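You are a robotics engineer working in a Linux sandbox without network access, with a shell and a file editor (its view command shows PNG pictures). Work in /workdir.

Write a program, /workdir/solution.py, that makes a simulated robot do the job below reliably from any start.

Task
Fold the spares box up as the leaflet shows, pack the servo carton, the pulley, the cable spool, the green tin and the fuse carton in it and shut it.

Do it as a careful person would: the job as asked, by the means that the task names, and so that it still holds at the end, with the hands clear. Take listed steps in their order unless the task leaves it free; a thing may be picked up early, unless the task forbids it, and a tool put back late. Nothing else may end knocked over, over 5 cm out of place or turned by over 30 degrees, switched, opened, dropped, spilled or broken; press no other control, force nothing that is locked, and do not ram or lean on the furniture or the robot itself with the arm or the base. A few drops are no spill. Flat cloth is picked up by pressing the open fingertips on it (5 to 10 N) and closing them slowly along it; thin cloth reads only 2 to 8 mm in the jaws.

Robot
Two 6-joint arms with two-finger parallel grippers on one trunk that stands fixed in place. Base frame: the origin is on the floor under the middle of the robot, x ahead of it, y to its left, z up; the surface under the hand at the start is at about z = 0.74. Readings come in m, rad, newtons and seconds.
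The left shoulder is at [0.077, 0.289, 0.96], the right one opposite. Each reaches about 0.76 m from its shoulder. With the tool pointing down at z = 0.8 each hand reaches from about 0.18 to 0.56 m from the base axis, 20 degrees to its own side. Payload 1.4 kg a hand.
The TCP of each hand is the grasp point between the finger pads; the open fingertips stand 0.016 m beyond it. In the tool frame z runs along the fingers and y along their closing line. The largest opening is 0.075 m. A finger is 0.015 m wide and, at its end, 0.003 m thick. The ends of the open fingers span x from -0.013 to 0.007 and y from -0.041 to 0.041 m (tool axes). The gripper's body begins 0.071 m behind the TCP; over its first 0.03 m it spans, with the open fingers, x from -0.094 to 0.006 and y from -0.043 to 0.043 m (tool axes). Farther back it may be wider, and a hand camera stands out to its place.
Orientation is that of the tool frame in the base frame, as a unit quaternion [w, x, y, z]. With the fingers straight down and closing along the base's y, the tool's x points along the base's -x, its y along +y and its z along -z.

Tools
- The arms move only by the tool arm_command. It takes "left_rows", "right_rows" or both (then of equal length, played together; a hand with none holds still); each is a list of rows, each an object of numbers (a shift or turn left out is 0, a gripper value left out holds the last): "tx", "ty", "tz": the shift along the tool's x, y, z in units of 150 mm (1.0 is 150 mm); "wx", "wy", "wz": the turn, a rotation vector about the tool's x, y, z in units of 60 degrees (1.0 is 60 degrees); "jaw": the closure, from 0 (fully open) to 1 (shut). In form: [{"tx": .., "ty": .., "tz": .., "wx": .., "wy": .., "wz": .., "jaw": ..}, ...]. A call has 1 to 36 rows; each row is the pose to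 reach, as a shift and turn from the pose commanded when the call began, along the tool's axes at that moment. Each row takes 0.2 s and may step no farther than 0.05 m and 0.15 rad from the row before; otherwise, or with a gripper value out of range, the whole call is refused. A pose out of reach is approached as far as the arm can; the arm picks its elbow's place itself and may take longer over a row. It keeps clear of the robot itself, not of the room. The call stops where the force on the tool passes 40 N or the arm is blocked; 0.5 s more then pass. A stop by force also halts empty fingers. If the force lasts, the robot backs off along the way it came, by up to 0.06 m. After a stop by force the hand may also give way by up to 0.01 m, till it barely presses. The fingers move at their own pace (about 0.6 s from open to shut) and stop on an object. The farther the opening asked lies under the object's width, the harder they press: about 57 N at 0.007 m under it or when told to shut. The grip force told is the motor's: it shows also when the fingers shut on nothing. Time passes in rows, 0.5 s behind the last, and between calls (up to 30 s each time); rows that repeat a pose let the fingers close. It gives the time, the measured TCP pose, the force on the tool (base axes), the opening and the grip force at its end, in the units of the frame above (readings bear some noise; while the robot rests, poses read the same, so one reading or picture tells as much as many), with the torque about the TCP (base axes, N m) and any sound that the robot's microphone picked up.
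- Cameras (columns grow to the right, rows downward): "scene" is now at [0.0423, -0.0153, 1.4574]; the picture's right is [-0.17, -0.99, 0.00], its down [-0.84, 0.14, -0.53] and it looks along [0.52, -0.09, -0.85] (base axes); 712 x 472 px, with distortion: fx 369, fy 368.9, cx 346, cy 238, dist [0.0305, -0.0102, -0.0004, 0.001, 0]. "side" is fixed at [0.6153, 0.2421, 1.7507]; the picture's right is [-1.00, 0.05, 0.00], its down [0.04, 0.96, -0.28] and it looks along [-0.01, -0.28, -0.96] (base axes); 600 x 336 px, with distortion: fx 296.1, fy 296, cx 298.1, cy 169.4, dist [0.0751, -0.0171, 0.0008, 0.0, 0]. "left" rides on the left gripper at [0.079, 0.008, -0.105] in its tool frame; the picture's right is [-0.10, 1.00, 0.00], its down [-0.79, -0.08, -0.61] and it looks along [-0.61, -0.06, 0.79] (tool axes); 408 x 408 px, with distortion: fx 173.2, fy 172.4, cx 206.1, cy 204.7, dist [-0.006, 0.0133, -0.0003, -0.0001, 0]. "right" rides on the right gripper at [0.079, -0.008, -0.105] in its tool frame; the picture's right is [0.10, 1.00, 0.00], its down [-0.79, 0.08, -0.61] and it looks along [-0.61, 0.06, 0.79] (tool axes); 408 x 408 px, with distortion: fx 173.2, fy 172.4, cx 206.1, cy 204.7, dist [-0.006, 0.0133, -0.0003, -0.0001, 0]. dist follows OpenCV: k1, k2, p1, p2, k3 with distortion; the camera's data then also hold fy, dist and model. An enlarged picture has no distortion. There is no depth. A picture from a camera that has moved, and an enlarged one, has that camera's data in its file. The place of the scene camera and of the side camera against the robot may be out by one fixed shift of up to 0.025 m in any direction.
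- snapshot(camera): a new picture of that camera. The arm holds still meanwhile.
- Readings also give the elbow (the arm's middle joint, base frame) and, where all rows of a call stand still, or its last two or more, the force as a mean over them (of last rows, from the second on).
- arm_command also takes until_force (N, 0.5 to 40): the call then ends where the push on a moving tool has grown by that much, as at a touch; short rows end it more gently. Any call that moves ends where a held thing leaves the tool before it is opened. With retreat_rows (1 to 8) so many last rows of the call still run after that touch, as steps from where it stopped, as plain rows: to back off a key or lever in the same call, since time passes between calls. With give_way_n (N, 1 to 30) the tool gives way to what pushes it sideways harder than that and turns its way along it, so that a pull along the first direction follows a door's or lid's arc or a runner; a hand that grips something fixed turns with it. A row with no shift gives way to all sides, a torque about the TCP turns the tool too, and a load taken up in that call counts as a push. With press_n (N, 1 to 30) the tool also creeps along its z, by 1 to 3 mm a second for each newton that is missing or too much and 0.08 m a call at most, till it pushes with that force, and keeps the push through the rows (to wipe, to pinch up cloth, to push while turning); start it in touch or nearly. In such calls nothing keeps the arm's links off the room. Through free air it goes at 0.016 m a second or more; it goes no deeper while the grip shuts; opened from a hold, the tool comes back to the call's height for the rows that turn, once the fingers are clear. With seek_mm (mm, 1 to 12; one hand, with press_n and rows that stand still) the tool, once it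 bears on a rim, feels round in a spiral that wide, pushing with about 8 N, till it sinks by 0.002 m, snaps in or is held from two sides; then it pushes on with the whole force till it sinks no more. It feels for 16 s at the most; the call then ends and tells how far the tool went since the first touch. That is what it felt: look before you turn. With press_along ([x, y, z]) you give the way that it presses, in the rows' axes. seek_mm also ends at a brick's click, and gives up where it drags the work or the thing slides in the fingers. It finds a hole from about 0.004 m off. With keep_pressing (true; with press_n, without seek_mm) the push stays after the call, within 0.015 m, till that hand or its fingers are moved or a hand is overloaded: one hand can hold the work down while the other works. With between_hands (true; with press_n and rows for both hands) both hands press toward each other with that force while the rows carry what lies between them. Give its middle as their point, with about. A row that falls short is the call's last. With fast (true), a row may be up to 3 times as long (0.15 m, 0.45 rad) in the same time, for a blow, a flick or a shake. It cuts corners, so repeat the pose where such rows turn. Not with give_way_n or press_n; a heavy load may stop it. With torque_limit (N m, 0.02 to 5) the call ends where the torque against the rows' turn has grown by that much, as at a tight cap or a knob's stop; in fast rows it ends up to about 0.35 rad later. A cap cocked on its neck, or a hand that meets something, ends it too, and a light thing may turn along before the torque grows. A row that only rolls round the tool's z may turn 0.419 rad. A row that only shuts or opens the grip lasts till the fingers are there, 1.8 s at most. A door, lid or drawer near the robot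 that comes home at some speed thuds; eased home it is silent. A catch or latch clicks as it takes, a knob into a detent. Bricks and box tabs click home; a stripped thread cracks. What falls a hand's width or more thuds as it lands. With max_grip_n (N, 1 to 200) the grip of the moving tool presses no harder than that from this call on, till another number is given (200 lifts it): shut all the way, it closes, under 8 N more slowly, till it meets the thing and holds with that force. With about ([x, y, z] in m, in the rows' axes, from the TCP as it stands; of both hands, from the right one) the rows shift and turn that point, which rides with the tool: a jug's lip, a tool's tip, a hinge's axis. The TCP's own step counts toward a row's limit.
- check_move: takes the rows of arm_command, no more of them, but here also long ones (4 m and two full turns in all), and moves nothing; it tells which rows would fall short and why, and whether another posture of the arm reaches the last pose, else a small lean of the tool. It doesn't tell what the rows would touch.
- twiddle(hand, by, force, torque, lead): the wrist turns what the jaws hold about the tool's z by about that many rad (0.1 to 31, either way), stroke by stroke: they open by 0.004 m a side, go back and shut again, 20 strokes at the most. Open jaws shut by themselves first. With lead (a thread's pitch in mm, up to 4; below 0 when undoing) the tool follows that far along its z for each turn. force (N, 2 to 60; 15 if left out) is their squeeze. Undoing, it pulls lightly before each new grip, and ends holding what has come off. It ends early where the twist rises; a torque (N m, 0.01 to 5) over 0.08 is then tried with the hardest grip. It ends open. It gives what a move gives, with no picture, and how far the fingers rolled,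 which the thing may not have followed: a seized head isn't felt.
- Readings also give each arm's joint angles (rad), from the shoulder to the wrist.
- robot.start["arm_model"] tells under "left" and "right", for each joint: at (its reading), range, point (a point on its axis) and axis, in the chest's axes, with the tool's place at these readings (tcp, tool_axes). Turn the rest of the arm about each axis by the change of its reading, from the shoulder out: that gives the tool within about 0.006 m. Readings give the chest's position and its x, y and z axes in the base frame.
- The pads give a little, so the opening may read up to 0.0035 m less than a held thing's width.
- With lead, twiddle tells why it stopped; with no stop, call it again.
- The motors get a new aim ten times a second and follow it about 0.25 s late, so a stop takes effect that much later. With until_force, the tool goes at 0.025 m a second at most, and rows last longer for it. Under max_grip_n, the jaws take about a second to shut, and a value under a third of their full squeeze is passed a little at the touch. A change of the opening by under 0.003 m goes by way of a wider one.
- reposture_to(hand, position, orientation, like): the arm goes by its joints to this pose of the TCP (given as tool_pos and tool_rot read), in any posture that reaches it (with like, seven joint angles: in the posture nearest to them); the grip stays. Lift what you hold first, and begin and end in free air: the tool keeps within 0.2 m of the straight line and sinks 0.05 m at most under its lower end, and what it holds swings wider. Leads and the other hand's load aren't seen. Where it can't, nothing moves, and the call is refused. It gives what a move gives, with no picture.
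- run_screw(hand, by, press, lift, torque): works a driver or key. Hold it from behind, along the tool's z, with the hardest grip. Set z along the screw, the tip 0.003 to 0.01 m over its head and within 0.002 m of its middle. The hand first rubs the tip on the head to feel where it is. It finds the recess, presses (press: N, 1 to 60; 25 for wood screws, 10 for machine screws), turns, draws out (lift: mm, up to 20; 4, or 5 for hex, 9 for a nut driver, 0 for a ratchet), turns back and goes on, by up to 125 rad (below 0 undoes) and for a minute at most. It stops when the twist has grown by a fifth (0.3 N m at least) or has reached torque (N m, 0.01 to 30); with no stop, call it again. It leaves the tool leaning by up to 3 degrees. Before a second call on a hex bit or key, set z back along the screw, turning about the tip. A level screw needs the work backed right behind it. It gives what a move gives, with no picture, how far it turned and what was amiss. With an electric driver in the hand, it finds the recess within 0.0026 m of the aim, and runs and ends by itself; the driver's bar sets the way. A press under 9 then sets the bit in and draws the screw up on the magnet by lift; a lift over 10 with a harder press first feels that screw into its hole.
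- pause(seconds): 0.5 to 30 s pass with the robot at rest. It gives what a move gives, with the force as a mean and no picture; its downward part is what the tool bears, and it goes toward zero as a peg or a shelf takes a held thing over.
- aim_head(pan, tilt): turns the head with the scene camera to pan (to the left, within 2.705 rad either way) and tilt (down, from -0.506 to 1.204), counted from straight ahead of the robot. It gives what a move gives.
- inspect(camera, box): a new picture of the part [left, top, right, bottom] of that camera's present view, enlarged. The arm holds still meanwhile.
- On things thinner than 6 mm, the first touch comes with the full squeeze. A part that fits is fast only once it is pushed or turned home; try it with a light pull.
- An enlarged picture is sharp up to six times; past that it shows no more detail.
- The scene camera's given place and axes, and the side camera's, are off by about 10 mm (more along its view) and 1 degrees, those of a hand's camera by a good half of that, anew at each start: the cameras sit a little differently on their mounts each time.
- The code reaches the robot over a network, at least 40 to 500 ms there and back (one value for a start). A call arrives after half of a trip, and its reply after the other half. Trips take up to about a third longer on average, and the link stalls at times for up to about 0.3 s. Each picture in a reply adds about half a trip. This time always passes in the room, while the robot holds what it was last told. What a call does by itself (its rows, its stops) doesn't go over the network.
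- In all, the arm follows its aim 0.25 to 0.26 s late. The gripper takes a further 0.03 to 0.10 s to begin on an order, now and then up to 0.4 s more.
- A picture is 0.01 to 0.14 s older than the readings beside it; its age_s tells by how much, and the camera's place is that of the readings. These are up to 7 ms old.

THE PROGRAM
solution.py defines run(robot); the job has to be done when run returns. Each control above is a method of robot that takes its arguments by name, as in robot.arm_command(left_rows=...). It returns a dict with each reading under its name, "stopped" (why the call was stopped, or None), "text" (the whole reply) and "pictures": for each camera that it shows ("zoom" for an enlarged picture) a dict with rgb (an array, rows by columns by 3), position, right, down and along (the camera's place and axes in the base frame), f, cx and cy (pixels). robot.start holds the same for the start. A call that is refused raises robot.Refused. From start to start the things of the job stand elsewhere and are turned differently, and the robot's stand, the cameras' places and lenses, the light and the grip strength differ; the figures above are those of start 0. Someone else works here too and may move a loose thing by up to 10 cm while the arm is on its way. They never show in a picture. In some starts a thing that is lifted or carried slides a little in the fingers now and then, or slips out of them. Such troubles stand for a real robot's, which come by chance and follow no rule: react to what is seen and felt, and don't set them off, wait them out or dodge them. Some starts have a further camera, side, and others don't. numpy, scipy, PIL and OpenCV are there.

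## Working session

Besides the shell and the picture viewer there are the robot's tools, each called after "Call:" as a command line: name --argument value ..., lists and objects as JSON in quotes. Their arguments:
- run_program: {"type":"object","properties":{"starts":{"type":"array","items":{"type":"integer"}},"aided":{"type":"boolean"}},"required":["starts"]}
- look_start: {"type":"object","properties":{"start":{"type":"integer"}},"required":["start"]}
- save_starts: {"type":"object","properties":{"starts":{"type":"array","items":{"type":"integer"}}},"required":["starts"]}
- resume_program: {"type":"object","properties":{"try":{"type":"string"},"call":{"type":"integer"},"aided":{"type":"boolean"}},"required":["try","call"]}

Start 0 reads:
time_s: 0.0
left_tool_pos: [0.3141, 0.1113, 0.9885]
left_tool_rot: [-0.002, 0.002, 1.0, -0.001]
left_ft_force: [0.0, 0.2, 0.5]
left_wrist_torque: [-0.02, 0.0, -0.03]
left_grip_width: 0.0749
left_grip_force: 0.1
left_joint angles: [0.562, 0.314, 0.0, 1.428, 1.401, 1.567, 0.56]
left_elbow: [0.1481, 0.2472, 1.2097]
right_tool_pos: [0.3118, -0.1174, 0.952]
right_tool_rot: [-0.001, -0.001, 1.0, 0.003]
right_ft_force: [0.0, -0.1, -0.1]
right_wrist_torque: [-0.01, -0.01, 0.02]
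right_grip_width: 0.0751
right_grip_force: 0.1
right_joint angles: [0.552, 0.293, 0.0, 1.6, 1.248, 1.566, 0.55]
right_elbow: [0.1421, -0.2507, 1.2128]
chest position: [-0.0001, -0.0, 0.96]
chest axes: [[1.0, -0.0002, 0.0], [0.0002, 1.0, 0.0], [0.0, 0.0, 1.0]]
head pan, tilt: [-0.171, 1.018]
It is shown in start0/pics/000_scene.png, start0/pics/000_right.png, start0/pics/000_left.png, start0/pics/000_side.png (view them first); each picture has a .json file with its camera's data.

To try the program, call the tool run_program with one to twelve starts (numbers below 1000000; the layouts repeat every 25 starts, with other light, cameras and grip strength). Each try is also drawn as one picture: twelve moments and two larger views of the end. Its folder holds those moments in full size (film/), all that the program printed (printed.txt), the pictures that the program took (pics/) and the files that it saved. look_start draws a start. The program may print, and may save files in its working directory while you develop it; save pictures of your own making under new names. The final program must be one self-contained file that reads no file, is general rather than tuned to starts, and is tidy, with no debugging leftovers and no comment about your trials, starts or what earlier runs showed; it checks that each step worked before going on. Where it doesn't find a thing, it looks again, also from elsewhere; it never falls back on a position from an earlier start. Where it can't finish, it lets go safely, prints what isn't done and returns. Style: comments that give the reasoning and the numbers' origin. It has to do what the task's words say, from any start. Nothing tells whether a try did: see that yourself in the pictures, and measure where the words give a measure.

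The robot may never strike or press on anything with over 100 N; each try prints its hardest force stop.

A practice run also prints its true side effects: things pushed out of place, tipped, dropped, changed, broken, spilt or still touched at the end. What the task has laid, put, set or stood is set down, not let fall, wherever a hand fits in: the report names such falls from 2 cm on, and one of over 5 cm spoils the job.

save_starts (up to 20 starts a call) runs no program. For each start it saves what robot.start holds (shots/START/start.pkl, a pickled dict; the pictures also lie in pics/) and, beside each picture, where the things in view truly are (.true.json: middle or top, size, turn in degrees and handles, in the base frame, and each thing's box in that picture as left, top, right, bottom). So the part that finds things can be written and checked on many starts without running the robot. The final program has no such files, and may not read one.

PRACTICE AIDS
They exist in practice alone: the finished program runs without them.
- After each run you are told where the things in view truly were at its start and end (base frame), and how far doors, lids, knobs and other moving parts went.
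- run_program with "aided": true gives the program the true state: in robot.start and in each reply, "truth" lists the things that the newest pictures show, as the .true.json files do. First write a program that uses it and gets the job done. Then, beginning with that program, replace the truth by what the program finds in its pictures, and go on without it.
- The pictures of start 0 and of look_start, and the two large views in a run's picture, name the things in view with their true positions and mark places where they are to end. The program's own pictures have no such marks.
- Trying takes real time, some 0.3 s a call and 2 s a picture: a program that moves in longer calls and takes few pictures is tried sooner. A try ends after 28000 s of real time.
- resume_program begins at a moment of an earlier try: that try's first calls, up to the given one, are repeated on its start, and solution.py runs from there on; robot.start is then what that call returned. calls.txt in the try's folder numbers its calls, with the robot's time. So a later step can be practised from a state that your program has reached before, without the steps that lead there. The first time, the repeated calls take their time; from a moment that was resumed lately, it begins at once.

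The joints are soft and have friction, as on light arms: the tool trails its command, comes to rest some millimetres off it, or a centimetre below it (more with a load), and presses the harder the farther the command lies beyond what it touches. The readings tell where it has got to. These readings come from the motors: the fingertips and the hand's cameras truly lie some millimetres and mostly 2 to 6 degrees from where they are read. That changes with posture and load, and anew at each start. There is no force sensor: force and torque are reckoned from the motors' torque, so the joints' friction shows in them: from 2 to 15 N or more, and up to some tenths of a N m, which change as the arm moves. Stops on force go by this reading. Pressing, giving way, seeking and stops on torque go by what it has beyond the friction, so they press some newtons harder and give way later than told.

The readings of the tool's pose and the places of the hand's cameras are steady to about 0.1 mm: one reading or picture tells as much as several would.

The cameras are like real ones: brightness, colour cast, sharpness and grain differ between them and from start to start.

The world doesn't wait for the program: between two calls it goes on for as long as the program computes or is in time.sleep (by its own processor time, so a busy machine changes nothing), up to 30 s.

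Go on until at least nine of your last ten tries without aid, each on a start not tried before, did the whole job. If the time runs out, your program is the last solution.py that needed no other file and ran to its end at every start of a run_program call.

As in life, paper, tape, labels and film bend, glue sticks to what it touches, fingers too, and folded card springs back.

```bash
cd /workdir; ls -laR . | head -50; cat start0/pics/*.json; nproc; free -g
```

```text
.:
total 16
drwxr-xr-x  4 agent agent 4096 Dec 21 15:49 .
drwxr-xr-x 22 root  root  4096 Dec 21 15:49 ..
drwxr-xr-x  2 agent agent 4096 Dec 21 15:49 pics
drwxr-xr-x  3 agent agent 4096 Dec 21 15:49 start0

./pics:
total 8
drwxr-xr-x 2 agent agent 4096 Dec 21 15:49 .
drwxr-xr-x 4 agent agent 4096 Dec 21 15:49 ..

./start0:
total 12
drwxr-xr-x 3 agent agent 4096 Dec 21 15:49 .
drwxr-xr-x 4 agent agent 4096 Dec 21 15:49 ..
drwxr-xr-x 2 agent agent 4096 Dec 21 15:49 pics

./start0/pics:
total 1144
drwxr-xr-x 2 agent agent   4096 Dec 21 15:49 .
drwxr-xr-x 3 agent agent   4096 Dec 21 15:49 ..
-rw-r--r-- 1 agent agent    278 Jan  1  1970 000_left.json
-rw-r--r-- 1 agent agent 225050 Jan  1  1970 000_left.png
-rw-r--r-- 1 agent agent    277 Jan  1  1970 000_right.json
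-rw-r--r-- 1 agent agent 208866 Jan  1  1970 000_right.png
-rw-r--r-- 1 agent agent    277 Jan  1  1970 000_scene.json
-rw-r--r-- 1 agent agent 426619 Jan  1  1970 000_scene.png
-rw-r--r-- 1 agent agent    272 Jan  1  1970 000_side.json
-rw-r--r-- 1 agent agent 281883 Jan  1  1970 000_side.png
{"position": [0.2363, 0.1193, 1.0942], "right": [0.0999, 0.995, -0.0017], "down": [0.7888, -0.0782, 0.6097], "along": [0.6065, -0.0622, -0.7927], "f": 173.2, "cx": 206.1, "cy": 204.7, "fy": 172.4, "dist": [-0.006, 0.0133, -0.0003, -0.0001, 0], "model": "radial", "age_s": 0.037}{"position": [0.233, -0.1257, 1.0562], "right": [-0.0997, 0.9951, 0.0066], "down": [0.7878, 0.0749, 0.6112], "along": [0.6077, 0.0661, -0.7914], "f": 173.2, "cx": 206.1, "cy": 204.7, "fy": 172.4, "dist": [-0.006, 0.0133, -0.0003, -0.0001, 0], "model": "radial", "age_s": 0.028}{"position": [0.0423, -0.0153, 1.4574], "right": [-0.1704, -0.9854, 0.0], "down": [-0.8384, 0.145, -0.5254], "along": [0.5177, -0.0895, -0.8509], "f": 369.0, "cx": 346.0, "cy": 238.0, "fy": 368.9, "dist": [0.0305, -0.0102, -0.0004, 0.001, 0], "model": "radial", "age_s": 0.039}{"position": [0.6153, 0.2421, 1.7507], "right": [-0.9989, 0.0467, 0.0], "down": [0.0448, 0.9595, -0.2782], "along": [-0.013, -0.2779, -0.9605], "f": 296.1, "cx": 298.1, "cy": 169.4, "fy": 296.0, "dist": [0.0751, -0.0171, 0.0008, 0.0, 0], "model": "radial", "age_s": 0.062}2
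               total        used        free      shared  buff/cache   available
Mem:               3           0           3           0           0           3
Swap:              0           0           0
```

View /workdir/start0/pics/000_scene.png

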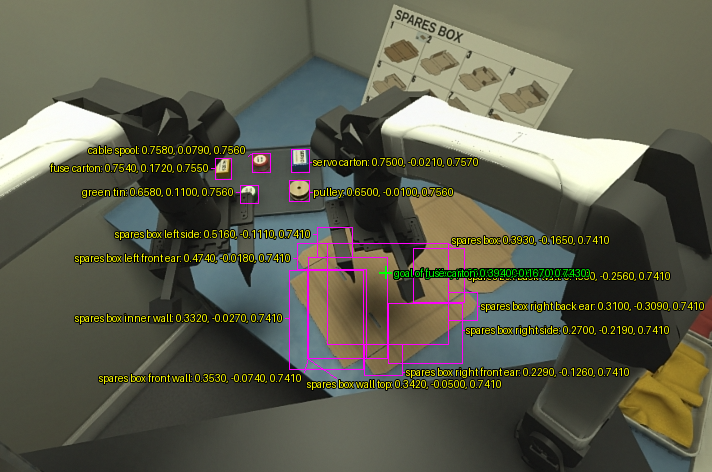

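View /workdir/start0/pics/000_right.png

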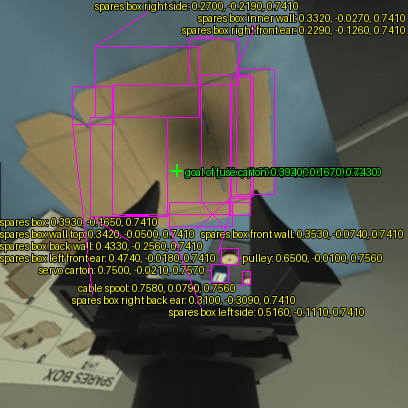

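View /workdir/start0/pics/000_left.png

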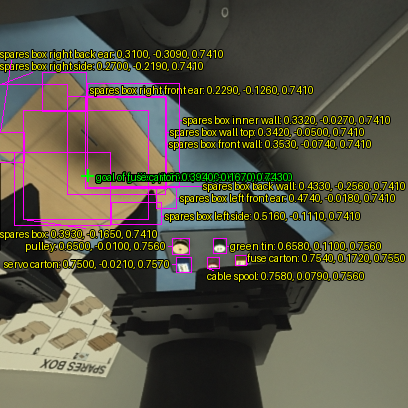

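View /workdir/start0/pics/000_side.png

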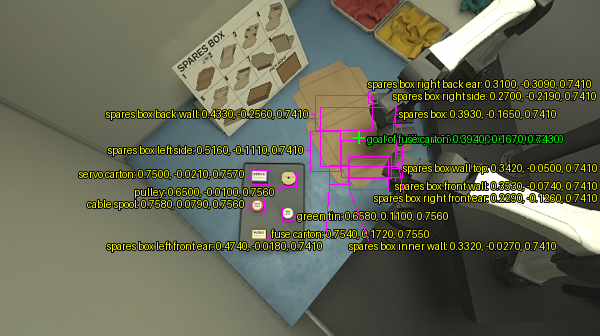

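Call:
save_starts --starts '[0,1,2,3,4,5,6,7,8,9,10,11,12,13,14,15,16,17,18,19]'

```text
shots/0: start.pkl, pics/000_scene.true.json, pics/000_right.true.json, pics/000_left.true.json, pics/000_side.true.json
shots/1: start.pkl, pics/000_scene.true.json, pics/000_right.true.json, pics/000_left.true.json, pics/000_side.true.json
shots/2: start.pkl, pics/000_scene.true.json, pics/000_right.true.json, pics/000_left.true.json, pics/000_side.true.json
shots/3: start.pkl, pics/000_scene.true.json, pics/000_right.true.json, pics/000_left.true.json, pics/000_side.true.json
shots/4: start.pkl, pics/000_scene.true.json, pics/000_right.true.json, pics/000_left.true.json, pics/000_side.true.json
shots/5: start.pkl, pics/000_scene.true.json, pics/000_right.true.json, pics/000_left.true.json, pics/000_side.true.json
shots/6: start.pkl, pics/000_scene.true.json, pics/000_right.true.json, pics/000_left.true.json, pics/000_side.true.json
shots/7: start.pkl, pics/000_scene.true.json, pics/000_right.true.json, pics/000_left.true.json, pics/000_side.true.json
shots/8: start.pkl, pics/000_scene.true.json, pics/000_right.true.json, pics/000_left.true.json, pics/000_side.true.json
shots/9: start.pkl, pics/000_scene.true.json, pics/000_right.true.json, pics/000_left.true.json, pics/000_side.true.json
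shots/10: start.pkl, pics/000_scene.true.json, pics/000_right.true.json, pics/000_left.true.json, pics/000_side.true.json
shots/11: start.pkl, pics/000_scene.true.json, pics/000_right.true.json, pics/000_left.true.json, pics/000_side.true.json
shots/12: start.pkl, pics/000_scene.true.json, pics/000_right.true.json, pics/000_left.true.json, pics/000_side.true.json
shots/13: start.pkl, pics/000_scene.true.json, pics/000_right.true.json, pics/000_left.true.json, pics/000_side.true.json
shots/14: start.pkl, pics/000_scene.true.json, pics/000_right.true.json, pics/000_left.true.json, pics/000_side.true.json
shots/15: start.pkl, pics/000_scene.true.json, pics/000_right.true.json, pics/000_left.true.json, pics/000_side.true.json
shots/16: start.pkl, pics/000_scene.true.json, pics/000_right.true.json, pics/000_left.true.json, pics/000_side.true.json
shots/17: start.pkl, pics/000_scene.true.json, pics/000_right.true.json, pics/000_left.true.json, pics/000_side.true.json
shots/18: start.pkl, pics/000_scene.true.json, pics/000_right.true.json, pics/000_left.true.json, pics/000_side.true.json
shots/19: start.pkl, pics/000_scene.true.json, pics/000_right.true.json, pics/000_left.true.json, pics/000_side.true.json
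```

```bash
cd /workdir; ls shots/0 shots/0/pics; cat shots/0/pics/000_scene.true.json; echo; cat shots/0/pics/000_side.true.json; python3 -c "
import pickle
d=pickle.load(open('shots/0/start.pkl','rb'))
for k,v in d.items():
    if k=='pictures':
        for c,p in v.items(): print(c,{a:(b.shape if hasattr(b,'shape') and b.size>10 else b) for a,b in p.items()})
    else: print(k,v)
"; python3 --version; pip list 2>/dev/null
```

```text
shots/0:
pics
start.pkl

shots/0/pics:
000_left.json
000_left.png
000_left.true.json
000_right.json
000_right.png
000_right.true.json
000_scene.json
000_scene.png
000_scene.true.json
000_side.json
000_side.png
000_side.true.json
{"time_s": 0.0, "things": [{"name": "spares box", "centre": [0.393, -0.165, 0.741], "size": [0.223, 0.153, 0.003], "yaw": -156.0, "tilt": 0, "foot_top_z": [0.74, 0.743], "box": [327, 243, 448, 344]}, {"name": "servo carton", "centre": [0.75, -0.021, 0.757], "size": [0.056, 0.042, 0.026], "yaw": 177.0, "tilt": 0, "foot_top_z": [0.744, 0.77], "box": [291, 149, 309, 172]}, {"name": "spares box inside", "top": [0.394, -0.167, 0.743], "size": [0.196, 0.116], "yaw": -156.0}, {"name": "pulley", "centre": [0.65, -0.01, 0.756], "size": [0.048, 0.048, 0.024], "yaw": 177.0, "tilt": 0, "foot_top_z": [0.744, 0.768], "box": [289, 180, 309, 201]}, {"name": "cable spool", "centre": [0.758, 0.079, 0.756], "size": [0.042, 0.042, 0.024], "yaw": 177.0, "tilt": 0, "foot_top_z": [0.744, 0.768], "box": [252, 153, 270, 172]}, {"name": "green tin", "centre": [0.658, 0.11, 0.756], "size": [0.039, 0.039, 0.025], "yaw": 177.0, "tilt": 0, "foot_top_z": [0.744, 0.769], "box": [240, 185, 258, 203]}, {"name": "fuse carton", "centre": [0.754, 0.172, 0.755], "size": [0.046, 0.032, 0.022], "yaw": 177.0, "tilt": 0, "foot_top_z": [0.744, 0.766], "box":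 [215, 158, 231, 179]}, {"name": "spares box front wall", "centre": [0.353, -0.074, 0.741], "moves": "turns", "axis": [0.91, 0.4, 0.0], "pivot": [0.362, -0.095, 0.741], "now": -0.0, "shut_open": [90.0, 0.0], "box": [308, 257, 387, 358]}, {"name": "spares box wall top", "centre": [0.342, -0.05, 0.741], "moves": "turns", "axis": [0.91, 0.4, 0.0], "pivot": [0.344, -0.054, 0.741], "now": -0.0, "shut_open": [90.0, 0.0], "box": [307, 269, 366, 358]}, {"name": "spares box right front ear", "centre": [0.229, -0.126, 0.741], "handles": [[0.224, -0.104, 0.741]], "moves": "turns", "axis": [0.91, 0.4, 0.0], "pivot": [0.24, -0.152, 0.741], "now": -0.0, "shut_open": [90.0, 0.0], "box": [364, 344, 402, 375]}, {"name": "spares box inner wall", "centre": [0.332, -0.027, 0.741], "handles": [[0.326, -0.014, 0.741]], "moves": "turns", "axis": [0.91, 0.4, 0.0], "pivot": [0.341, -0.048, 0.741], "now": 0.0, "shut_open": [90.0, 0.0], "box": [289, 270, 363, 369]}, {"name": "spares box right side", "centre": [0.27, -0.219, 0.741], "moves": "turns", "axis": [-0.4, 0.91, 0.0], "pivot": [0.291, -0.21, 0.741], "now": 0.0, "shut_open": [90.0, 0.0], "box": [388, 303, 462, 363]}, {"name": "spares box back wall", "centre": [0.433, -0.256, 0.741], "moves": "turns", "axis": [-0.91, -0.4, 0.0], "pivot": [0.424, -0.235, 0.741], "now": -0.0, "shut_open": [90.0, 0.0], "box": [413, 248, 464, 302]}, {"name": "spares box right back ear", "centre": [0.31, -0.309, 0.741], "handles": [[0.322, -0.325, 0.741]], "moves": "turns", "axis": [-0.91, -0.4, 0.0], "pivot": [0.299, -0.286, 0.741], "now": 0.0, "shut_open": [90.0, 0.0], "box": [448, 292, 477, 320]}, {"name": "spares box left front ear", "centre": [0.474, -0.018, 0.741], "handles": [[0.457, -0.001, 0.741]], "moves": "turns", "axis": [0.91, 0.4, 0.0], "pivot": [0.487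, -0.044, 0.741], "now": -0.0, "shut_open": [90.0, 0.0], "box": [297, 243, 327, 269]}, {"name": "spares box left side", "centre": [0.516, -0.111, 0.741], "moves": "turns", "axis": [0.4, -0.91, 0.0], "pivot": [0.495, -0.12, 0.741], "now": 0.0, "shut_open": [90.0, 0.0], "box": [317, 227, 352, 257]}]}
{"time_s": 0.0, "things": [{"name": "spares box", "centre": [0.393, -0.165, 0.741], "size": [0.223, 0.153, 0.003], "yaw": -156.0, "tilt": 0, "foot_top_z": [0.74, 0.743], "box": [320, 107, 395, 166]}, {"name": "servo carton", "centre": [0.75, -0.021, 0.757], "size": [0.056, 0.042, 0.026], "yaw": 177.0, "tilt": 0, "foot_top_z": [0.744, 0.77], "box": [251, 170, 269, 184]}, {"name": "spares box inside", "top": [0.394, -0.167, 0.743], "size": [0.196, 0.116], "yaw": -156.0}, {"name": "pulley", "centre": [0.65, -0.01, 0.756], "size": [0.048, 0.048, 0.024], "yaw": 177.0, "tilt": 0, "foot_top_z": [0.744, 0.768], "box": [281, 171, 296, 186]}, {"name": "cable spool", "centre": [0.758, 0.079, 0.756], "size": [0.042, 0.042, 0.024], "yaw": 177.0, "tilt": 0, "foot_top_z": [0.744, 0.768], "box": [251, 199, 264, 213]}, {"name": "green tin", "centre": [0.658, 0.11, 0.756], "size": [0.039, 0.039, 0.025], "yaw": 177.0, "tilt": 0, "foot_top_z": [0.744, 0.769], "box": [282, 207, 293, 220]}, {"name": "fuse carton", "centre": [0.754, 0.172, 0.755], "size": [0.046, 0.032, 0.022], "yaw": 177.0, "tilt": 0, "foot_top_z": [0.744, 0.766], "box": [251, 229, 267, 239]}, {"name": "spares box front wall", "centre": [0.353, -0.074, 0.741], "moves": "turns", "axis": [0.91, 0.4, 0.0], "pivot": [0.362, -0.095, 0.741], "now": -0.0, "shut_open": [90.0, 0.0], "box": [341, 140, 402, 177]}, {"name": "spares box wall top", "centre": [0.342, -0.05, 0.741], "moves": "turns", "axis": [0.91, 0.4, 0.0], "pivot": [0.344, -0.054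, 0.741], "now": -0.0, "shut_open": [90.0, 0.0], "box": [348, 156, 391, 178]}, {"name": "spares box right front ear", "centre": [0.229, -0.126, 0.741], "handles": [[0.224, -0.104, 0.741]], "moves": "turns", "axis": [0.91, 0.4, 0.0], "pivot": [0.24, -0.152, 0.741], "now": -0.0, "shut_open": [90.0, 0.0], "box": [396, 136, 411, 153]}, {"name": "spares box inner wall", "centre": [0.332, -0.027, 0.741], "handles": [[0.326, -0.014, 0.741]], "moves": "turns", "axis": [0.91, 0.4, 0.0], "pivot": [0.341, -0.048, 0.741], "now": 0.0, "shut_open": [90.0, 0.0], "box": [349, 159, 388, 189]}, {"name": "spares box right side", "centre": [0.27, -0.219, 0.741], "moves": "turns", "axis": [-0.4, 0.91, 0.0], "pivot": [0.291, -0.21, 0.741], "now": 0.0, "shut_open": [90.0, 0.0], "box": [393, 124, 401, 139]}, {"name": "spares box back wall", "centre": [0.433, -0.256, 0.741], "moves": "turns", "axis": [-0.91, -0.4, 0.0], "pivot": [0.424, -0.235, 0.741], "now": -0.0, "shut_open": [90.0, 0.0], "box": [315, 95, 372, 130]}, {"name": "spares box right back ear", "centre": [0.31, -0.309, 0.741], "handles": [[0.322, -0.325, 0.741]], "moves": "turns", "axis": [-0.91, -0.4, 0.0], "pivot": [0.299, -0.286, 0.741], "now": 0.0, "shut_open": [90.0, 0.0], "box": [368, 91, 377, 103]}, {"name": "spares box left front ear", "centre": [0.474, -0.018, 0.741], "handles": [[0.457, -0.001, 0.741]], "moves": "turns", "axis": [0.91, 0.4, 0.0], "pivot": [0.487, -0.044, 0.741], "now": -0.0, "shut_open": [90.0, 0.0], "box": [329, 165, 348, 184]}, {"name": "spares box left side", "centre": [0.516, -0.111, 0.741], "moves": "turns", "axis": [0.4, -0.91, 0.0], "pivot": [0.495, -0.12, 0.741], "now": 0.0, "shut_open": [90.0, 0.0], "box": [310, 131, 340, 171]}]}stopped None
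text time_s: 0.0
left_tool_pos: [0.3141, 0.1113, 0.9885]
left_tool_rot: [-0.002, 0.002, 1.0, -0.001]
left_ft_force: [0.0, 0.2, 0.5]
left_wrist_torque: [-0.02, 0.0, -0.03]
left_grip_width: 0.0749
left_grip_force: 0.1
left_joint angles: [0.562, 0.314, 0.0, 1.428, 1.401, 1.567, 0.56]
left_elbow: [0.1481, 0.2472, 1.2097]
right_tool_pos: [0.3118, -0.1174, 0.952]
right_tool_rot: [-0.001, -0.001, 1.0, 0.003]
right_ft_force: [0.0, -0.1, -0.1]
right_wrist_torque: [-0.01, -0.01, 0.02]
right_grip_width: 0.0751
right_grip_force: 0.1
right_joint angles: [0.552, 0.293, 0.0, 1.6, 1.248, 1.566, 0.55]
right_elbow: [0.1421, -0.2507, 1.2128]
chest position: [-0.0001, -0.0, 0.96]
chest axes: [[1.0, -0.0002, 0.0], [0.0002, 1.0, 0.0], [0.0, 0.0, 1.0]]
head pan, tilt: [-0.171, 1.018]
time_s 0.0
left_tool_pos [0.3141, 0.1113, 0.9885]
left_tool_rot [-0.002, 0.002, 1.0, -0.001]
left_ft_force [0.0, 0.2, 0.5]
left_wrist_torque [-0.02, 0.0, -0.03]
left_grip_width 0.0749
left_grip_force 0.1
left_joint angles [0.562, 0.314, 0.0, 1.428, 1.401, 1.567, 0.56]
left_elbow [0.1481, 0.2472, 1.2097]
right_tool_pos [0.3118, -0.1174, 0.952]
right_tool_rot [-0.001, -0.001, 1.0, 0.003]
right_ft_force [0.0, -0.1, -0.1]
right_wrist_torque [-0.01, -0.01, 0.02]
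right_grip_width 0.0751
right_grip_force 0.1
right_joint angles [0.552, 0.293, 0.0, 1.6, 1.248, 1.566, 0.55]
right_elbow [0.1421, -0.2507, 1.2128]
chest position [-0.0001, -0.0, 0.96]
chest axes [[1.0, -0.0002, 0.0], [0.0002, 1.0, 0.0], [0.0, 0.0, 1.0]]
head pan, tilt [-0.171, 1.018]
scene {'position': array([ 0.0423, -0.0153,  1.4574]), 'right': array([-0.1704, -0.9854,  0.    ]), 'down': array([-0.8384,  0.145 , -0.5254]), 'along': array([ 0.5177, -0.0895, -0.8509]), 'f': 369.0, 'cx': 346.0, 'cy': 238.0, 'fy': 368.9, 'dist': array([ 0.0305, -0.0102, -0.0004,  0.001 ,  0.    ]), 'model': 'radial', 'age_s': 0.039, 'rgb': (472, 712, 3)}
right {'position': array([ 0.233 , -0.1257,  1.0562]), 'right': array([-0.0997,  0.9951,  0.0066]), 'down': array([0.7878, 0.0749, 0.6112]), 'along': array([ 0.6077,  0.0661, -0.7914]), 'f': 173.2, 'cx': 206.1, 'cy': 204.7, 'fy': 172.4, 'dist': array([-0.006 ,  0.0133, -0.0003, -0.0001,  0.    ]), 'model': 'radial', 'age_s': 0.028, 'rgb': (408, 408, 3)}
left {'position': array([0.2363, 0.1193, 1.0942]), 'right': array([ 0.0999,  0.995 , -0.0017]), 'down': array([ 0.7888, -0.0782,  0.6097]), 'along': array([ 0.6065, -0.0622, -0.7927]), 'f': 173.2, 'cx': 206.1, 'cy': 204.7, 'fy': 172.4, 'dist': array([-0.006 ,  0.0133, -0.0003, -0.0001,  0.    ]), 'model': 'radial', 'age_s': 0.037, 'rgb': (408, 408, 3)}
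side {'position': array([0.6153, 0.2421, 1.7507]), 'right': array([-0.9989,  0.0467,  0.    ]), 'down': array([ 0.0448,  0.9595, -0.2782]), 'along': array([-0.013 , -0.2779, -0.9605]), 'f': 296.1, 'cx': 298.1, 'cy': 169.4, 'fy': 296.0, 'dist': array([ 0.0751, -0.0171,  0.0008,  0.    ,  0.    ]), 'model': 'radial', 'age_s': 0.062, 'rgb': (336, 600, 3)}
arm_model {'left': {'at': [0.56269, 0.31433, 0.0, 1.42733, 1.40167, 1.56661, 0.5599], 'range': [[-2.58309, 3.01942], [-1.53589, 2.05949], [0.0, 0.0], [0.03491, 3.05433], [-1.53589, 1.53589], [0.03491, 3.10669], [-2.05949, 2.05949]], 'point': [[0.06, 0.3, -0.0409], [0.0769, 0.2893, 0.0], [0.0769, 0.2893, 0.0], [0.146, 0.2458, 0.2511], [0.3588, 0.1115, 0.2685], [0.3921, 0.0906, 0.1944], [0.3586, 0.1115, 0.1592]], 'axis': [[0.0, 0.0, -1.0], [0.5334, 0.8459, 0.0], [0.0, 0.0, 0.0], [0.5334, 0.8459, 0.0], [0.5334, 0.8459, 0.0], [0.8459, -0.5334, -0.0019], [0.0039, 0.0026, 1.0]], 'slides': [False, False, False, False, False, False, False], 'tcp': [0.3141, 0.1113, 0.0284], 'tool_axes': [[-1.0, 0.0027, 0.0039], [0.0027, 1.0, -0.0026], [-0.0039, -0.0026, -1.0]]}, 'right': {'at': [0.551, 0.29252, 0.0, 1.59977, 1.24843, 1.56539, 0.54891], 'range': [[-2.58309, 3.01942], [-1.53589, 2.05949], [0.0, 0.0], [0.03491, 3.05433], [-1.53589, 1.53589], [0.03491, 3.10669], [-2.05949, 2.05949]], 'point': [[0.06, -0.3, -0.0409], [0.077, -0.2895, 0.0], [0.077, -0.2895, 0.0], [0.1419, -0.2497, 0.2528], [0.3561, -0.118, 0.2323], [0.3898, -0.0974, 0.1583], [0.3561, -0.1179, 0.123]], 'axis': [[0.0, 0.0, 1.0], [-0.5235, 0.852, 0.0], [0.0, 0.0, 0.0], [-0.5235, 0.852, 0.0], [-0.5235, 0.852, 0.0], [-0.852, -0.5235, -0.0007], [-0.0022, 0.005, -1.0]], 'slides': [False, False, False, False, False, False, False], 'tcp': [0.3118, -0.1173, -0.0079], 'tool_axes':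 [[-1.0, -0.002, 0.0022], [-0.002, 1.0, 0.005], [-0.0022, 0.005, -1.0]]}}
Python 3.13.15
```

Call:
save_starts --starts '[20,21,22,23,24]'

```text
shots/20: start.pkl, pics/000_scene.true.json, pics/000_right.true.json, pics/000_left.true.json, pics/000_side.true.json
shots/21: start.pkl, pics/000_scene.true.json, pics/000_right.true.json, pics/000_left.true.json, pics/000_side.true.json
shots/22: start.pkl, pics/000_scene.true.json, pics/000_right.true.json, pics/000_left.true.json, pics/000_side.true.json
shots/23: start.pkl, pics/000_scene.true.json, pics/000_right.true.json, pics/000_left.true.json, pics/000_side.true.json
shots/24: start.pkl, pics/000_scene.true.json, pics/000_right.true.json, pics/000_left.true.json, pics/000_side.true.json
```

```bash
cd /workdir; mkdir -p dev; cat > dev/summ.py <<'E'
import json,glob,pickle,numpy as np
for s in range(25):
    T={}
    for f in glob.glob(f'shots/{s}/pics/*.true.json'):
        for t in json.load(open(f))['things']: T[t['name']]=t
    d=pickle.load(open(f'shots/{s}/start.pkl','rb'))
    b=T['spares box']
    print(s,list(d['pictures'].keys()),'box',b['centre'],b['size'],b['yaw'], 'inside',T['spares box inside']['size'], 'head',d['head pan, tilt'])
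    for n in T:
        if not n.startswith('spares box'):
            t=T[n]; print('     ',n,t.get('centre'),t.get('size'),t.get('yaw'))
E
python3 dev/summ.py
python3 -c "
from PIL import Image
ims=[Image.open(f'shots/{s}/pics/000_scene.png') for s in range(25)]
print([i.size for i in ims])
for k in range(0,25,9):
    M=Image.new('RGB',(712*3,472*3))
    for i,im in enumerate(ims[k:k+9]): M.paste(im,((i%3)*712,(i//3)*472))
    M.save(f'dev/m{k}.png')
"
```

```text
0 ['scene', 'right', 'left', 'side'] box [0.393, -0.165, 0.741] [0.223, 0.153, 0.003] -156.0 inside [0.196, 0.116] head [-0.171, 1.018]
      servo carton [0.75, -0.021, 0.757] [0.056, 0.042, 0.026] 177.0
      pulley [0.65, -0.01, 0.756] [0.048, 0.048, 0.024] 177.0
      cable spool [0.758, 0.079, 0.756] [0.042, 0.042, 0.024] 177.0
      green tin [0.658, 0.11, 0.756] [0.039, 0.039, 0.025] 177.0
      fuse carton [0.754, 0.172, 0.755] [0.046, 0.032, 0.022] 177.0
1 ['scene', 'right', 'left', 'side'] box [0.28, -0.199, 0.741] [0.223, 0.153, 0.003] -141.0 inside [0.196, 0.116] head [-0.243, 1.129]
      servo carton [0.673, 0.009, 0.757] [0.056, 0.042, 0.026] -145.0
      pulley [0.588, -0.044, 0.756] [0.048, 0.048, 0.024] -145.0
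      cable spool [0.617, 0.092, 0.756] [0.042, 0.042, 0.024] -145.0
      green tin [0.519, 0.054, 0.756] [0.039, 0.039, 0.025] -145.0
      fuse carton [0.555, 0.162, 0.755] [0.046, 0.032, 0.022] -145.0
2 ['scene', 'right', 'left', 'side'] box [0.268, -0.213, 0.741] [0.223, 0.153, 0.003] -135.0 inside [0.196, 0.116] head [-0.374, 1.079]
      servo carton [0.491, 0.028, 0.757] [0.056, 0.042, 0.026] 37.0
      pulley [0.574, 0.085, 0.756] [0.048, 0.048, 0.024] 37.0
      cable spool [0.55, -0.053, 0.756] [0.042, 0.042, 0.024] 37.0
      green tin [0.646, -0.011, 0.756] [0.039, 0.039, 0.025] 37.0
      fuse carton [0.614, -0.121, 0.755] [0.046, 0.032, 0.022] 37.0
3 ['scene', 'right', 'left', 'side'] box [0.294, -0.179, 0.741] [0.223, 0.153, 0.003] -133.0 inside [0.196, 0.116] head [-0.209, 1.054]
      servo carton [0.72, 0.009, 0.757] [0.056, 0.042, 0.026] -129.0
      pulley [0.653, -0.065, 0.756] [0.048, 0.048, 0.024] -129.0
      cable spool [0.644, 0.074, 0.756] [0.042, 0.042, 0.024] -129.0
      green tin [0.56, 0.011, 0.756] [0.039, 0.039, 0.025] -129.0
      fuse carton [0.566, 0.125, 0.755] [0.046, 0.032, 0.022] -129.0
4 ['scene', 'right', 'left', 'side'] box [0.392, -0.246, 0.741] [0.223, 0.153, 0.003] -158.0 inside [0.196, 0.116] head [-0.469, 1.096]
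      servo carton [0.558, 0.085, 0.757] [0.056, 0.042, 0.026] 26.0
      pulley [0.65, 0.125, 0.756] [0.048, 0.048, 0.024] 26.0
      cable spool [0.601, -0.005, 0.756] [0.042, 0.042, 0.024] 26.0
      green tin [0.703, 0.017, 0.756] [0.039, 0.039, 0.025] 26.0
      fuse carton [0.651, -0.084, 0.755] [0.046, 0.032, 0.022] 26.0
5 ['scene', 'right', 'left', 'side'] box [0.416, -0.196, 0.741] [0.223, 0.153, 0.003] -57.0 inside [0.196, 0.116] head [-0.113, 1.044]
      servo carton [0.474, 0.145, 0.757] [0.056, 0.042, 0.026] 107.0
      pulley [0.449, 0.242, 0.756] [0.048, 0.048, 0.024] 107.0
      cable spool [0.57, 0.173, 0.756] [0.042, 0.042, 0.024] 107.0
      green tin [0.564, 0.278, 0.756] [0.039, 0.039, 0.025] 107.0
      fuse carton [0.656, 0.21, 0.755] [0.046, 0.032, 0.022] 107.0
      spares tray [0.55, 0.219, 0.746] [0.22, 0.3, 0.012] 107.0
6 ['scene', 'right', 'left', 'side'] box [0.256, -0.249, 0.741] [0.223, 0.153, 0.003] -142.0 inside [0.196, 0.116] head [-0.147, 1.054]
      servo carton [0.597, -0.156, 0.757] [0.056, 0.042, 0.026] 130.0
      pulley [0.537, -0.076, 0.756] [0.048, 0.048, 0.024] 130.0
      cable spool [0.676, -0.093, 0.756] [0.042, 0.042, 0.024] 130.0
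      green tin [0.63, 0.001, 0.756] [0.039, 0.039, 0.025] 130.0
      fuse carton [0.741, -0.026, 0.755] [0.046, 0.032, 0.022] 130.0
7 ['scene', 'right', 'left', 'side'] box [0.327, -0.118, 0.741] [0.223, 0.153, 0.003] -152.0 inside [0.196, 0.116] head [-0.133, 1.054]
      servo carton [0.69, 0.172, 0.757] [0.056, 0.042, 0.026] -39.0
      pulley [0.764, 0.105, 0.756] [0.048, 0.048, 0.024] -39.0
      cable spool [0.625, 0.096, 0.756] [0.042, 0.042, 0.024] -39.0
      green tin [0.688, 0.012, 0.756] [0.039, 0.039, 0.025] -39.0
      fuse carton [0.574, 0.018, 0.755] [0.046, 0.032, 0.022] -39.0
8 ['scene', 'right', 'left', 'side'] box [0.357, -0.248, 0.741] [0.223, 0.153, 0.003] -160.0 inside [0.196, 0.116] head [-0.194, 1.047]
      servo carton [0.697, 0.088, 0.757] [0.056, 0.042, 0.026] -88.0
      pulley [0.695, -0.012, 0.756] [0.048, 0.048, 0.024] -88.0
      cable spool [0.597, 0.087, 0.756] [0.042, 0.042, 0.024] -88.0
      green tin [0.575, -0.015, 0.756] [0.039, 0.039, 0.025] -88.0
      fuse carton [0.504, 0.075, 0.755] [0.046, 0.032, 0.022] -88.0
9 ['scene', 'right', 'left', 'side'] box [0.461, -0.186, 0.741] [0.223, 0.153, 0.003] -117.0 inside [0.196, 0.116] head [0.016, 1.07]
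      servo carton [0.34, 0.213, 0.757] [0.056, 0.042, 0.026] 73.0
      pulley [0.374, 0.306, 0.756] [0.048, 0.048, 0.024] 73.0
      cable spool [0.434, 0.181, 0.756] [0.042, 0.042, 0.024] 73.0
      green tin [0.489, 0.27, 0.756] [0.039, 0.039, 0.025] 73.0
      fuse carton [0.526, 0.162, 0.755] [0.046, 0.032, 0.022] 73.0
      spares tray [0.445, 0.23, 0.746] [0.22, 0.3, 0.012] 73.0
10 ['scene', 'right', 'left', 'side'] box [0.41, -0.093, 0.741] [0.223, 0.153, 0.003] -123.0 inside [0.196, 0.116] head [0.11, 1.009]
      servo carton [0.743, 0.225, 0.757] [0.056, 0.042, 0.026] -72.0
      pulley [0.769, 0.128, 0.756] [0.048, 0.048, 0.024] -72.0
      cable spool [0.647, 0.197, 0.756] [0.042, 0.042, 0.024] -72.0
      green tin [0.654, 0.092, 0.756] [0.039, 0.039, 0.025] -72.0
      fuse carton [0.562, 0.159, 0.755] [0.046, 0.032, 0.022] -72.0
11 ['scene', 'right', 'left', 'side'] box [0.272, -0.186, 0.741] [0.223, 0.153, 0.003] -134.0 inside [0.196, 0.116] head [-0.274, 1.068]
      servo carton [0.736, -0.02, 0.757] [0.056, 0.042, 0.026] -127.0
      pulley [0.672, -0.097, 0.756] [0.048, 0.048, 0.024] -127.0
      cable spool [0.657, 0.042, 0.756] [0.042, 0.042, 0.024] -127.0
      green tin [0.576, -0.025, 0.756] [0.039, 0.039, 0.025] -127.0
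      fuse carton [0.576, 0.089, 0.755] [0.046, 0.032, 0.022] -127.0
12 ['scene', 'right', 'left', 'side'] box [0.428, -0.21, 0.741] [0.223, 0.153, 0.003] -105.0 inside [0.196, 0.116] head [-0.283, 1.162]
      servo carton [0.54, 0.164, 0.757] [0.056, 0.042, 0.026] -146.0
      pulley [0.455, 0.113, 0.756] [0.048, 0.048, 0.024] -146.0
      cable spool [0.486, 0.248, 0.756] [0.042, 0.042, 0.024] -146.0
      green tin [0.387, 0.212, 0.756] [0.039, 0.039, 0.025] -146.0
      fuse carton [0.426, 0.32, 0.755] [0.046, 0.032, 0.022] -146.0
      spares tray [0.447, 0.216, 0.746] [0.22, 0.3, 0.012] -146.0
13 ['scene', 'right', 'left', 'side'] box [0.272, -0.216, 0.741] [0.223, 0.153, 0.003] -134.0 inside [0.196, 0.116] head [-0.112, 1.11]
      servo carton [0.666, 0.081, 0.757] [0.056, 0.042, 0.026] -114.0
      pulley [0.62, -0.009, 0.756] [0.048, 0.048, 0.024] -114.0
      cable spool [0.575, 0.123, 0.756] [0.042, 0.042, 0.024] -114.0
      green tin [0.511, 0.04, 0.756] [0.039, 0.039, 0.025] -114.0
      fuse carton [0.486, 0.152, 0.755] [0.046, 0.032, 0.022] -114.0
14 ['scene', 'right', 'left', 'side'] box [0.351, -0.124, 0.741] [0.223, 0.153, 0.003] -125.0 inside [0.196, 0.116] head [0.024, 1.096]
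      servo carton [0.572, 0.196, 0.757] [0.056, 0.042, 0.026] -137.0
      pulley [0.495, 0.132, 0.756] [0.048, 0.048, 0.024] -137.0
      cable spool [0.506, 0.271, 0.756] [0.042, 0.042, 0.024] -137.0
      green tin [0.414, 0.22, 0.756] [0.039, 0.039, 0.025] -137.0
      fuse carton [0.436, 0.332, 0.755] [0.046, 0.032, 0.022] -137.0
      spares tray [0.473, 0.233, 0.746] [0.22, 0.3, 0.012] -137.0
15 ['scene', 'right', 'left', 'side'] box [0.348, -0.17, 0.741] [0.223, 0.153, 0.003] -119.0 inside [0.196, 0.116] head [0.073, 1.114]
      servo carton [0.376, 0.248, 0.757] [0.056, 0.042, 0.026] 36.0
      pulley [0.46, 0.303, 0.756] [0.048, 0.048, 0.024] 36.0
      cable spool [0.433, 0.166, 0.756] [0.042, 0.042, 0.024] 36.0
      green tin [0.53, 0.206, 0.756] [0.039, 0.039, 0.025] 36.0
      fuse carton [0.496, 0.097, 0.755] [0.046, 0.032, 0.022] 36.0
16 ['scene', 'right', 'left', 'side'] box [0.343, 0.111, 0.741] [0.223, 0.153, 0.003] -84.0 inside [0.196, 0.116] head [0.51, 1.045]
      servo carton [0.406, 0.399, 0.757] [0.056, 0.042, 0.026] 139.0
      pulley [0.334, 0.469, 0.756] [0.048, 0.048, 0.024] 139.0
      cable spool [0.473, 0.474, 0.756] [0.042, 0.042, 0.024] 139.0
      green tin [0.412, 0.559, 0.756] [0.039, 0.039, 0.025] 139.0
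      fuse carton [0.526, 0.551, 0.755] [0.046, 0.032, 0.022] 139.0
      spares tray [0.432, 0.503, 0.746] [0.22, 0.3, 0.012] 139.0
17 ['scene', 'right', 'left', 'side'] box [0.297, 0.107, 0.741] [0.223, 0.153, 0.003] -83.0 inside [0.196, 0.116] head [0.529, 1.075]
      servo carton [0.537, 0.485, 0.757] [0.056, 0.042, 0.026] -99.0
      pulley [0.516, 0.387, 0.756] [0.048, 0.048, 0.024] -99.0
      cable spool [0.438, 0.502, 0.756] [0.042, 0.042, 0.024] -99.0
      green tin [0.398, 0.406, 0.756] [0.039, 0.039, 0.025] -99.0
      fuse carton [0.345, 0.507, 0.755] [0.046, 0.032, 0.022] -99.0
18 ['scene', 'right', 'left', 'side'] box [0.395, -0.195, 0.741] [0.223, 0.153, 0.003] -89.0 inside [0.196, 0.116] head [-0.108, 1.068]
      servo carton [0.52, 0.086, 0.757] [0.056, 0.042, 0.026] 168.0
      pulley [0.423, 0.112, 0.756] [0.048, 0.048, 0.024] 168.0
      cable spool [0.543, 0.183, 0.756] [0.042, 0.042, 0.024] 168.0
      green tin [0.448, 0.229, 0.756] [0.039, 0.039, 0.025] 168.0
      fuse carton [0.553, 0.276, 0.755] [0.046, 0.032, 0.022] 168.0
      spares tray [0.493, 0.189, 0.746] [0.22, 0.3, 0.012] 168.0
19 ['scene', 'right', 'left', 'side'] box [0.32, -0.228, 0.741] [0.223, 0.153, 0.003] -123.0 inside [0.196, 0.116] head [-0.265, 1.065]
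      servo carton [0.458, -0.008, 0.757] [0.056, 0.042, 0.026] 67.0
      pulley [0.501, 0.082, 0.756] [0.048, 0.048, 0.024] 67.0
      cable spool [0.549, -0.049, 0.756] [0.042, 0.042, 0.024] 67.0
      green tin [0.612, 0.035, 0.756] [0.039, 0.039, 0.025] 67.0
      fuse carton [0.638, -0.076, 0.755] [0.046, 0.032, 0.022] 67.0
20 ['scene', 'right', 'left', 'side'] box [0.328, -0.139, 0.741] [0.223, 0.153, 0.003] -125.0 inside [0.196, 0.116] head [-0.009, 1.063]
      servo carton [0.602, -0.025, 0.757] [0.056, 0.042, 0.026] 127.0
      pulley [0.546, 0.058, 0.756] [0.048, 0.048, 0.024] 127.0
      cable spool [0.683, 0.033, 0.756] [0.042, 0.042, 0.024] 127.0
      green tin [0.643, 0.13, 0.756] [0.039, 0.039, 0.025] 127.0
      fuse carton [0.752, 0.096, 0.755] [0.046, 0.032, 0.022] 127.0
21 ['scene', 'right', 'left', 'side'] box [0.27, -0.206, 0.741] [0.223, 0.153, 0.003] -168.0 inside [0.196, 0.116] head [-0.248, 1.108]
      servo carton [0.623, 0.125, 0.757] [0.056, 0.042, 0.026] -41.0
      pulley [0.695, 0.056, 0.756] [0.048, 0.048, 0.024] -41.0
      cable spool [0.555, 0.051, 0.756] [0.042, 0.042, 0.024] -41.0
      green tin [0.616, -0.035, 0.756] [0.039, 0.039, 0.025] -41.0
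      fuse carton [0.502, -0.026, 0.755] [0.046, 0.032, 0.022] -41.0
22 ['scene', 'right', 'left', 'side'] box [0.397, -0.171, 0.741] [0.223, 0.153, 0.003] -51.0 inside [0.196, 0.116] head [0.021, 1.086]
      servo carton [0.365, 0.161, 0.757] [0.056, 0.042, 0.026] 109.0
      pulley [0.338, 0.257, 0.756] [0.048, 0.048, 0.024] 109.0
      cable spool [0.46, 0.191, 0.756] [0.042, 0.042, 0.024] 109.0
      green tin [0.451, 0.296, 0.756] [0.039, 0.039, 0.025] 109.0
      fuse carton [0.545, 0.231, 0.755] [0.046, 0.032, 0.022] 109.0
      spares tray [0.44, 0.237, 0.746] [0.22, 0.3, 0.012] 109.0
23 ['scene', 'right', 'left', 'side'] box [0.245, -0.237, 0.741] [0.223, 0.153, 0.003] -137.0 inside [0.196, 0.116] head [-0.138, 1.122]
      servo carton [0.552, -0.017, 0.757] [0.056, 0.042, 0.026] 151.0
      pulley [0.467, 0.036, 0.756] [0.048, 0.048, 0.024] 151.0
      cable spool [0.602, 0.069, 0.756] [0.042, 0.042, 0.024] 151.0
      green tin [0.526, 0.141, 0.756] [0.039, 0.039, 0.025] 151.0
      fuse carton [0.639, 0.155, 0.755] [0.046, 0.032, 0.022] 151.0
24 ['scene', 'right', 'left', 'side'] box [0.363, -0.142, 0.741] [0.223, 0.153, 0.003] -175.0 inside [0.196, 0.116] head [-0.037, 1.079]
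      servo carton [0.674, 0.04, 0.757] [0.056, 0.042, 0.026] -154.0
      pulley [0.582, 0.001, 0.756] [0.048, 0.048, 0.024] -154.0
      cable spool [0.632, 0.131, 0.756] [0.042, 0.042, 0.024] -154.0
      green tin [0.53, 0.109, 0.756] [0.039, 0.039, 0.025] -154.0
      fuse carton [0.582, 0.21, 0.755] [0.046, 0.032, 0.022] -154.0
[(712, 472), (712, 472), (712, 472), (712, 472), (712, 472), (712, 472), (712, 472), (712, 472), (712, 472), (712, 472), (712, 472), (712, 472), (712, 472), (712, 472), (712, 472), (712, 472), (712, 472), (712, 472), (712, 472), (712, 472), (712, 472), (712, 472), (712, 472), (712, 472), (712, 472)]
```

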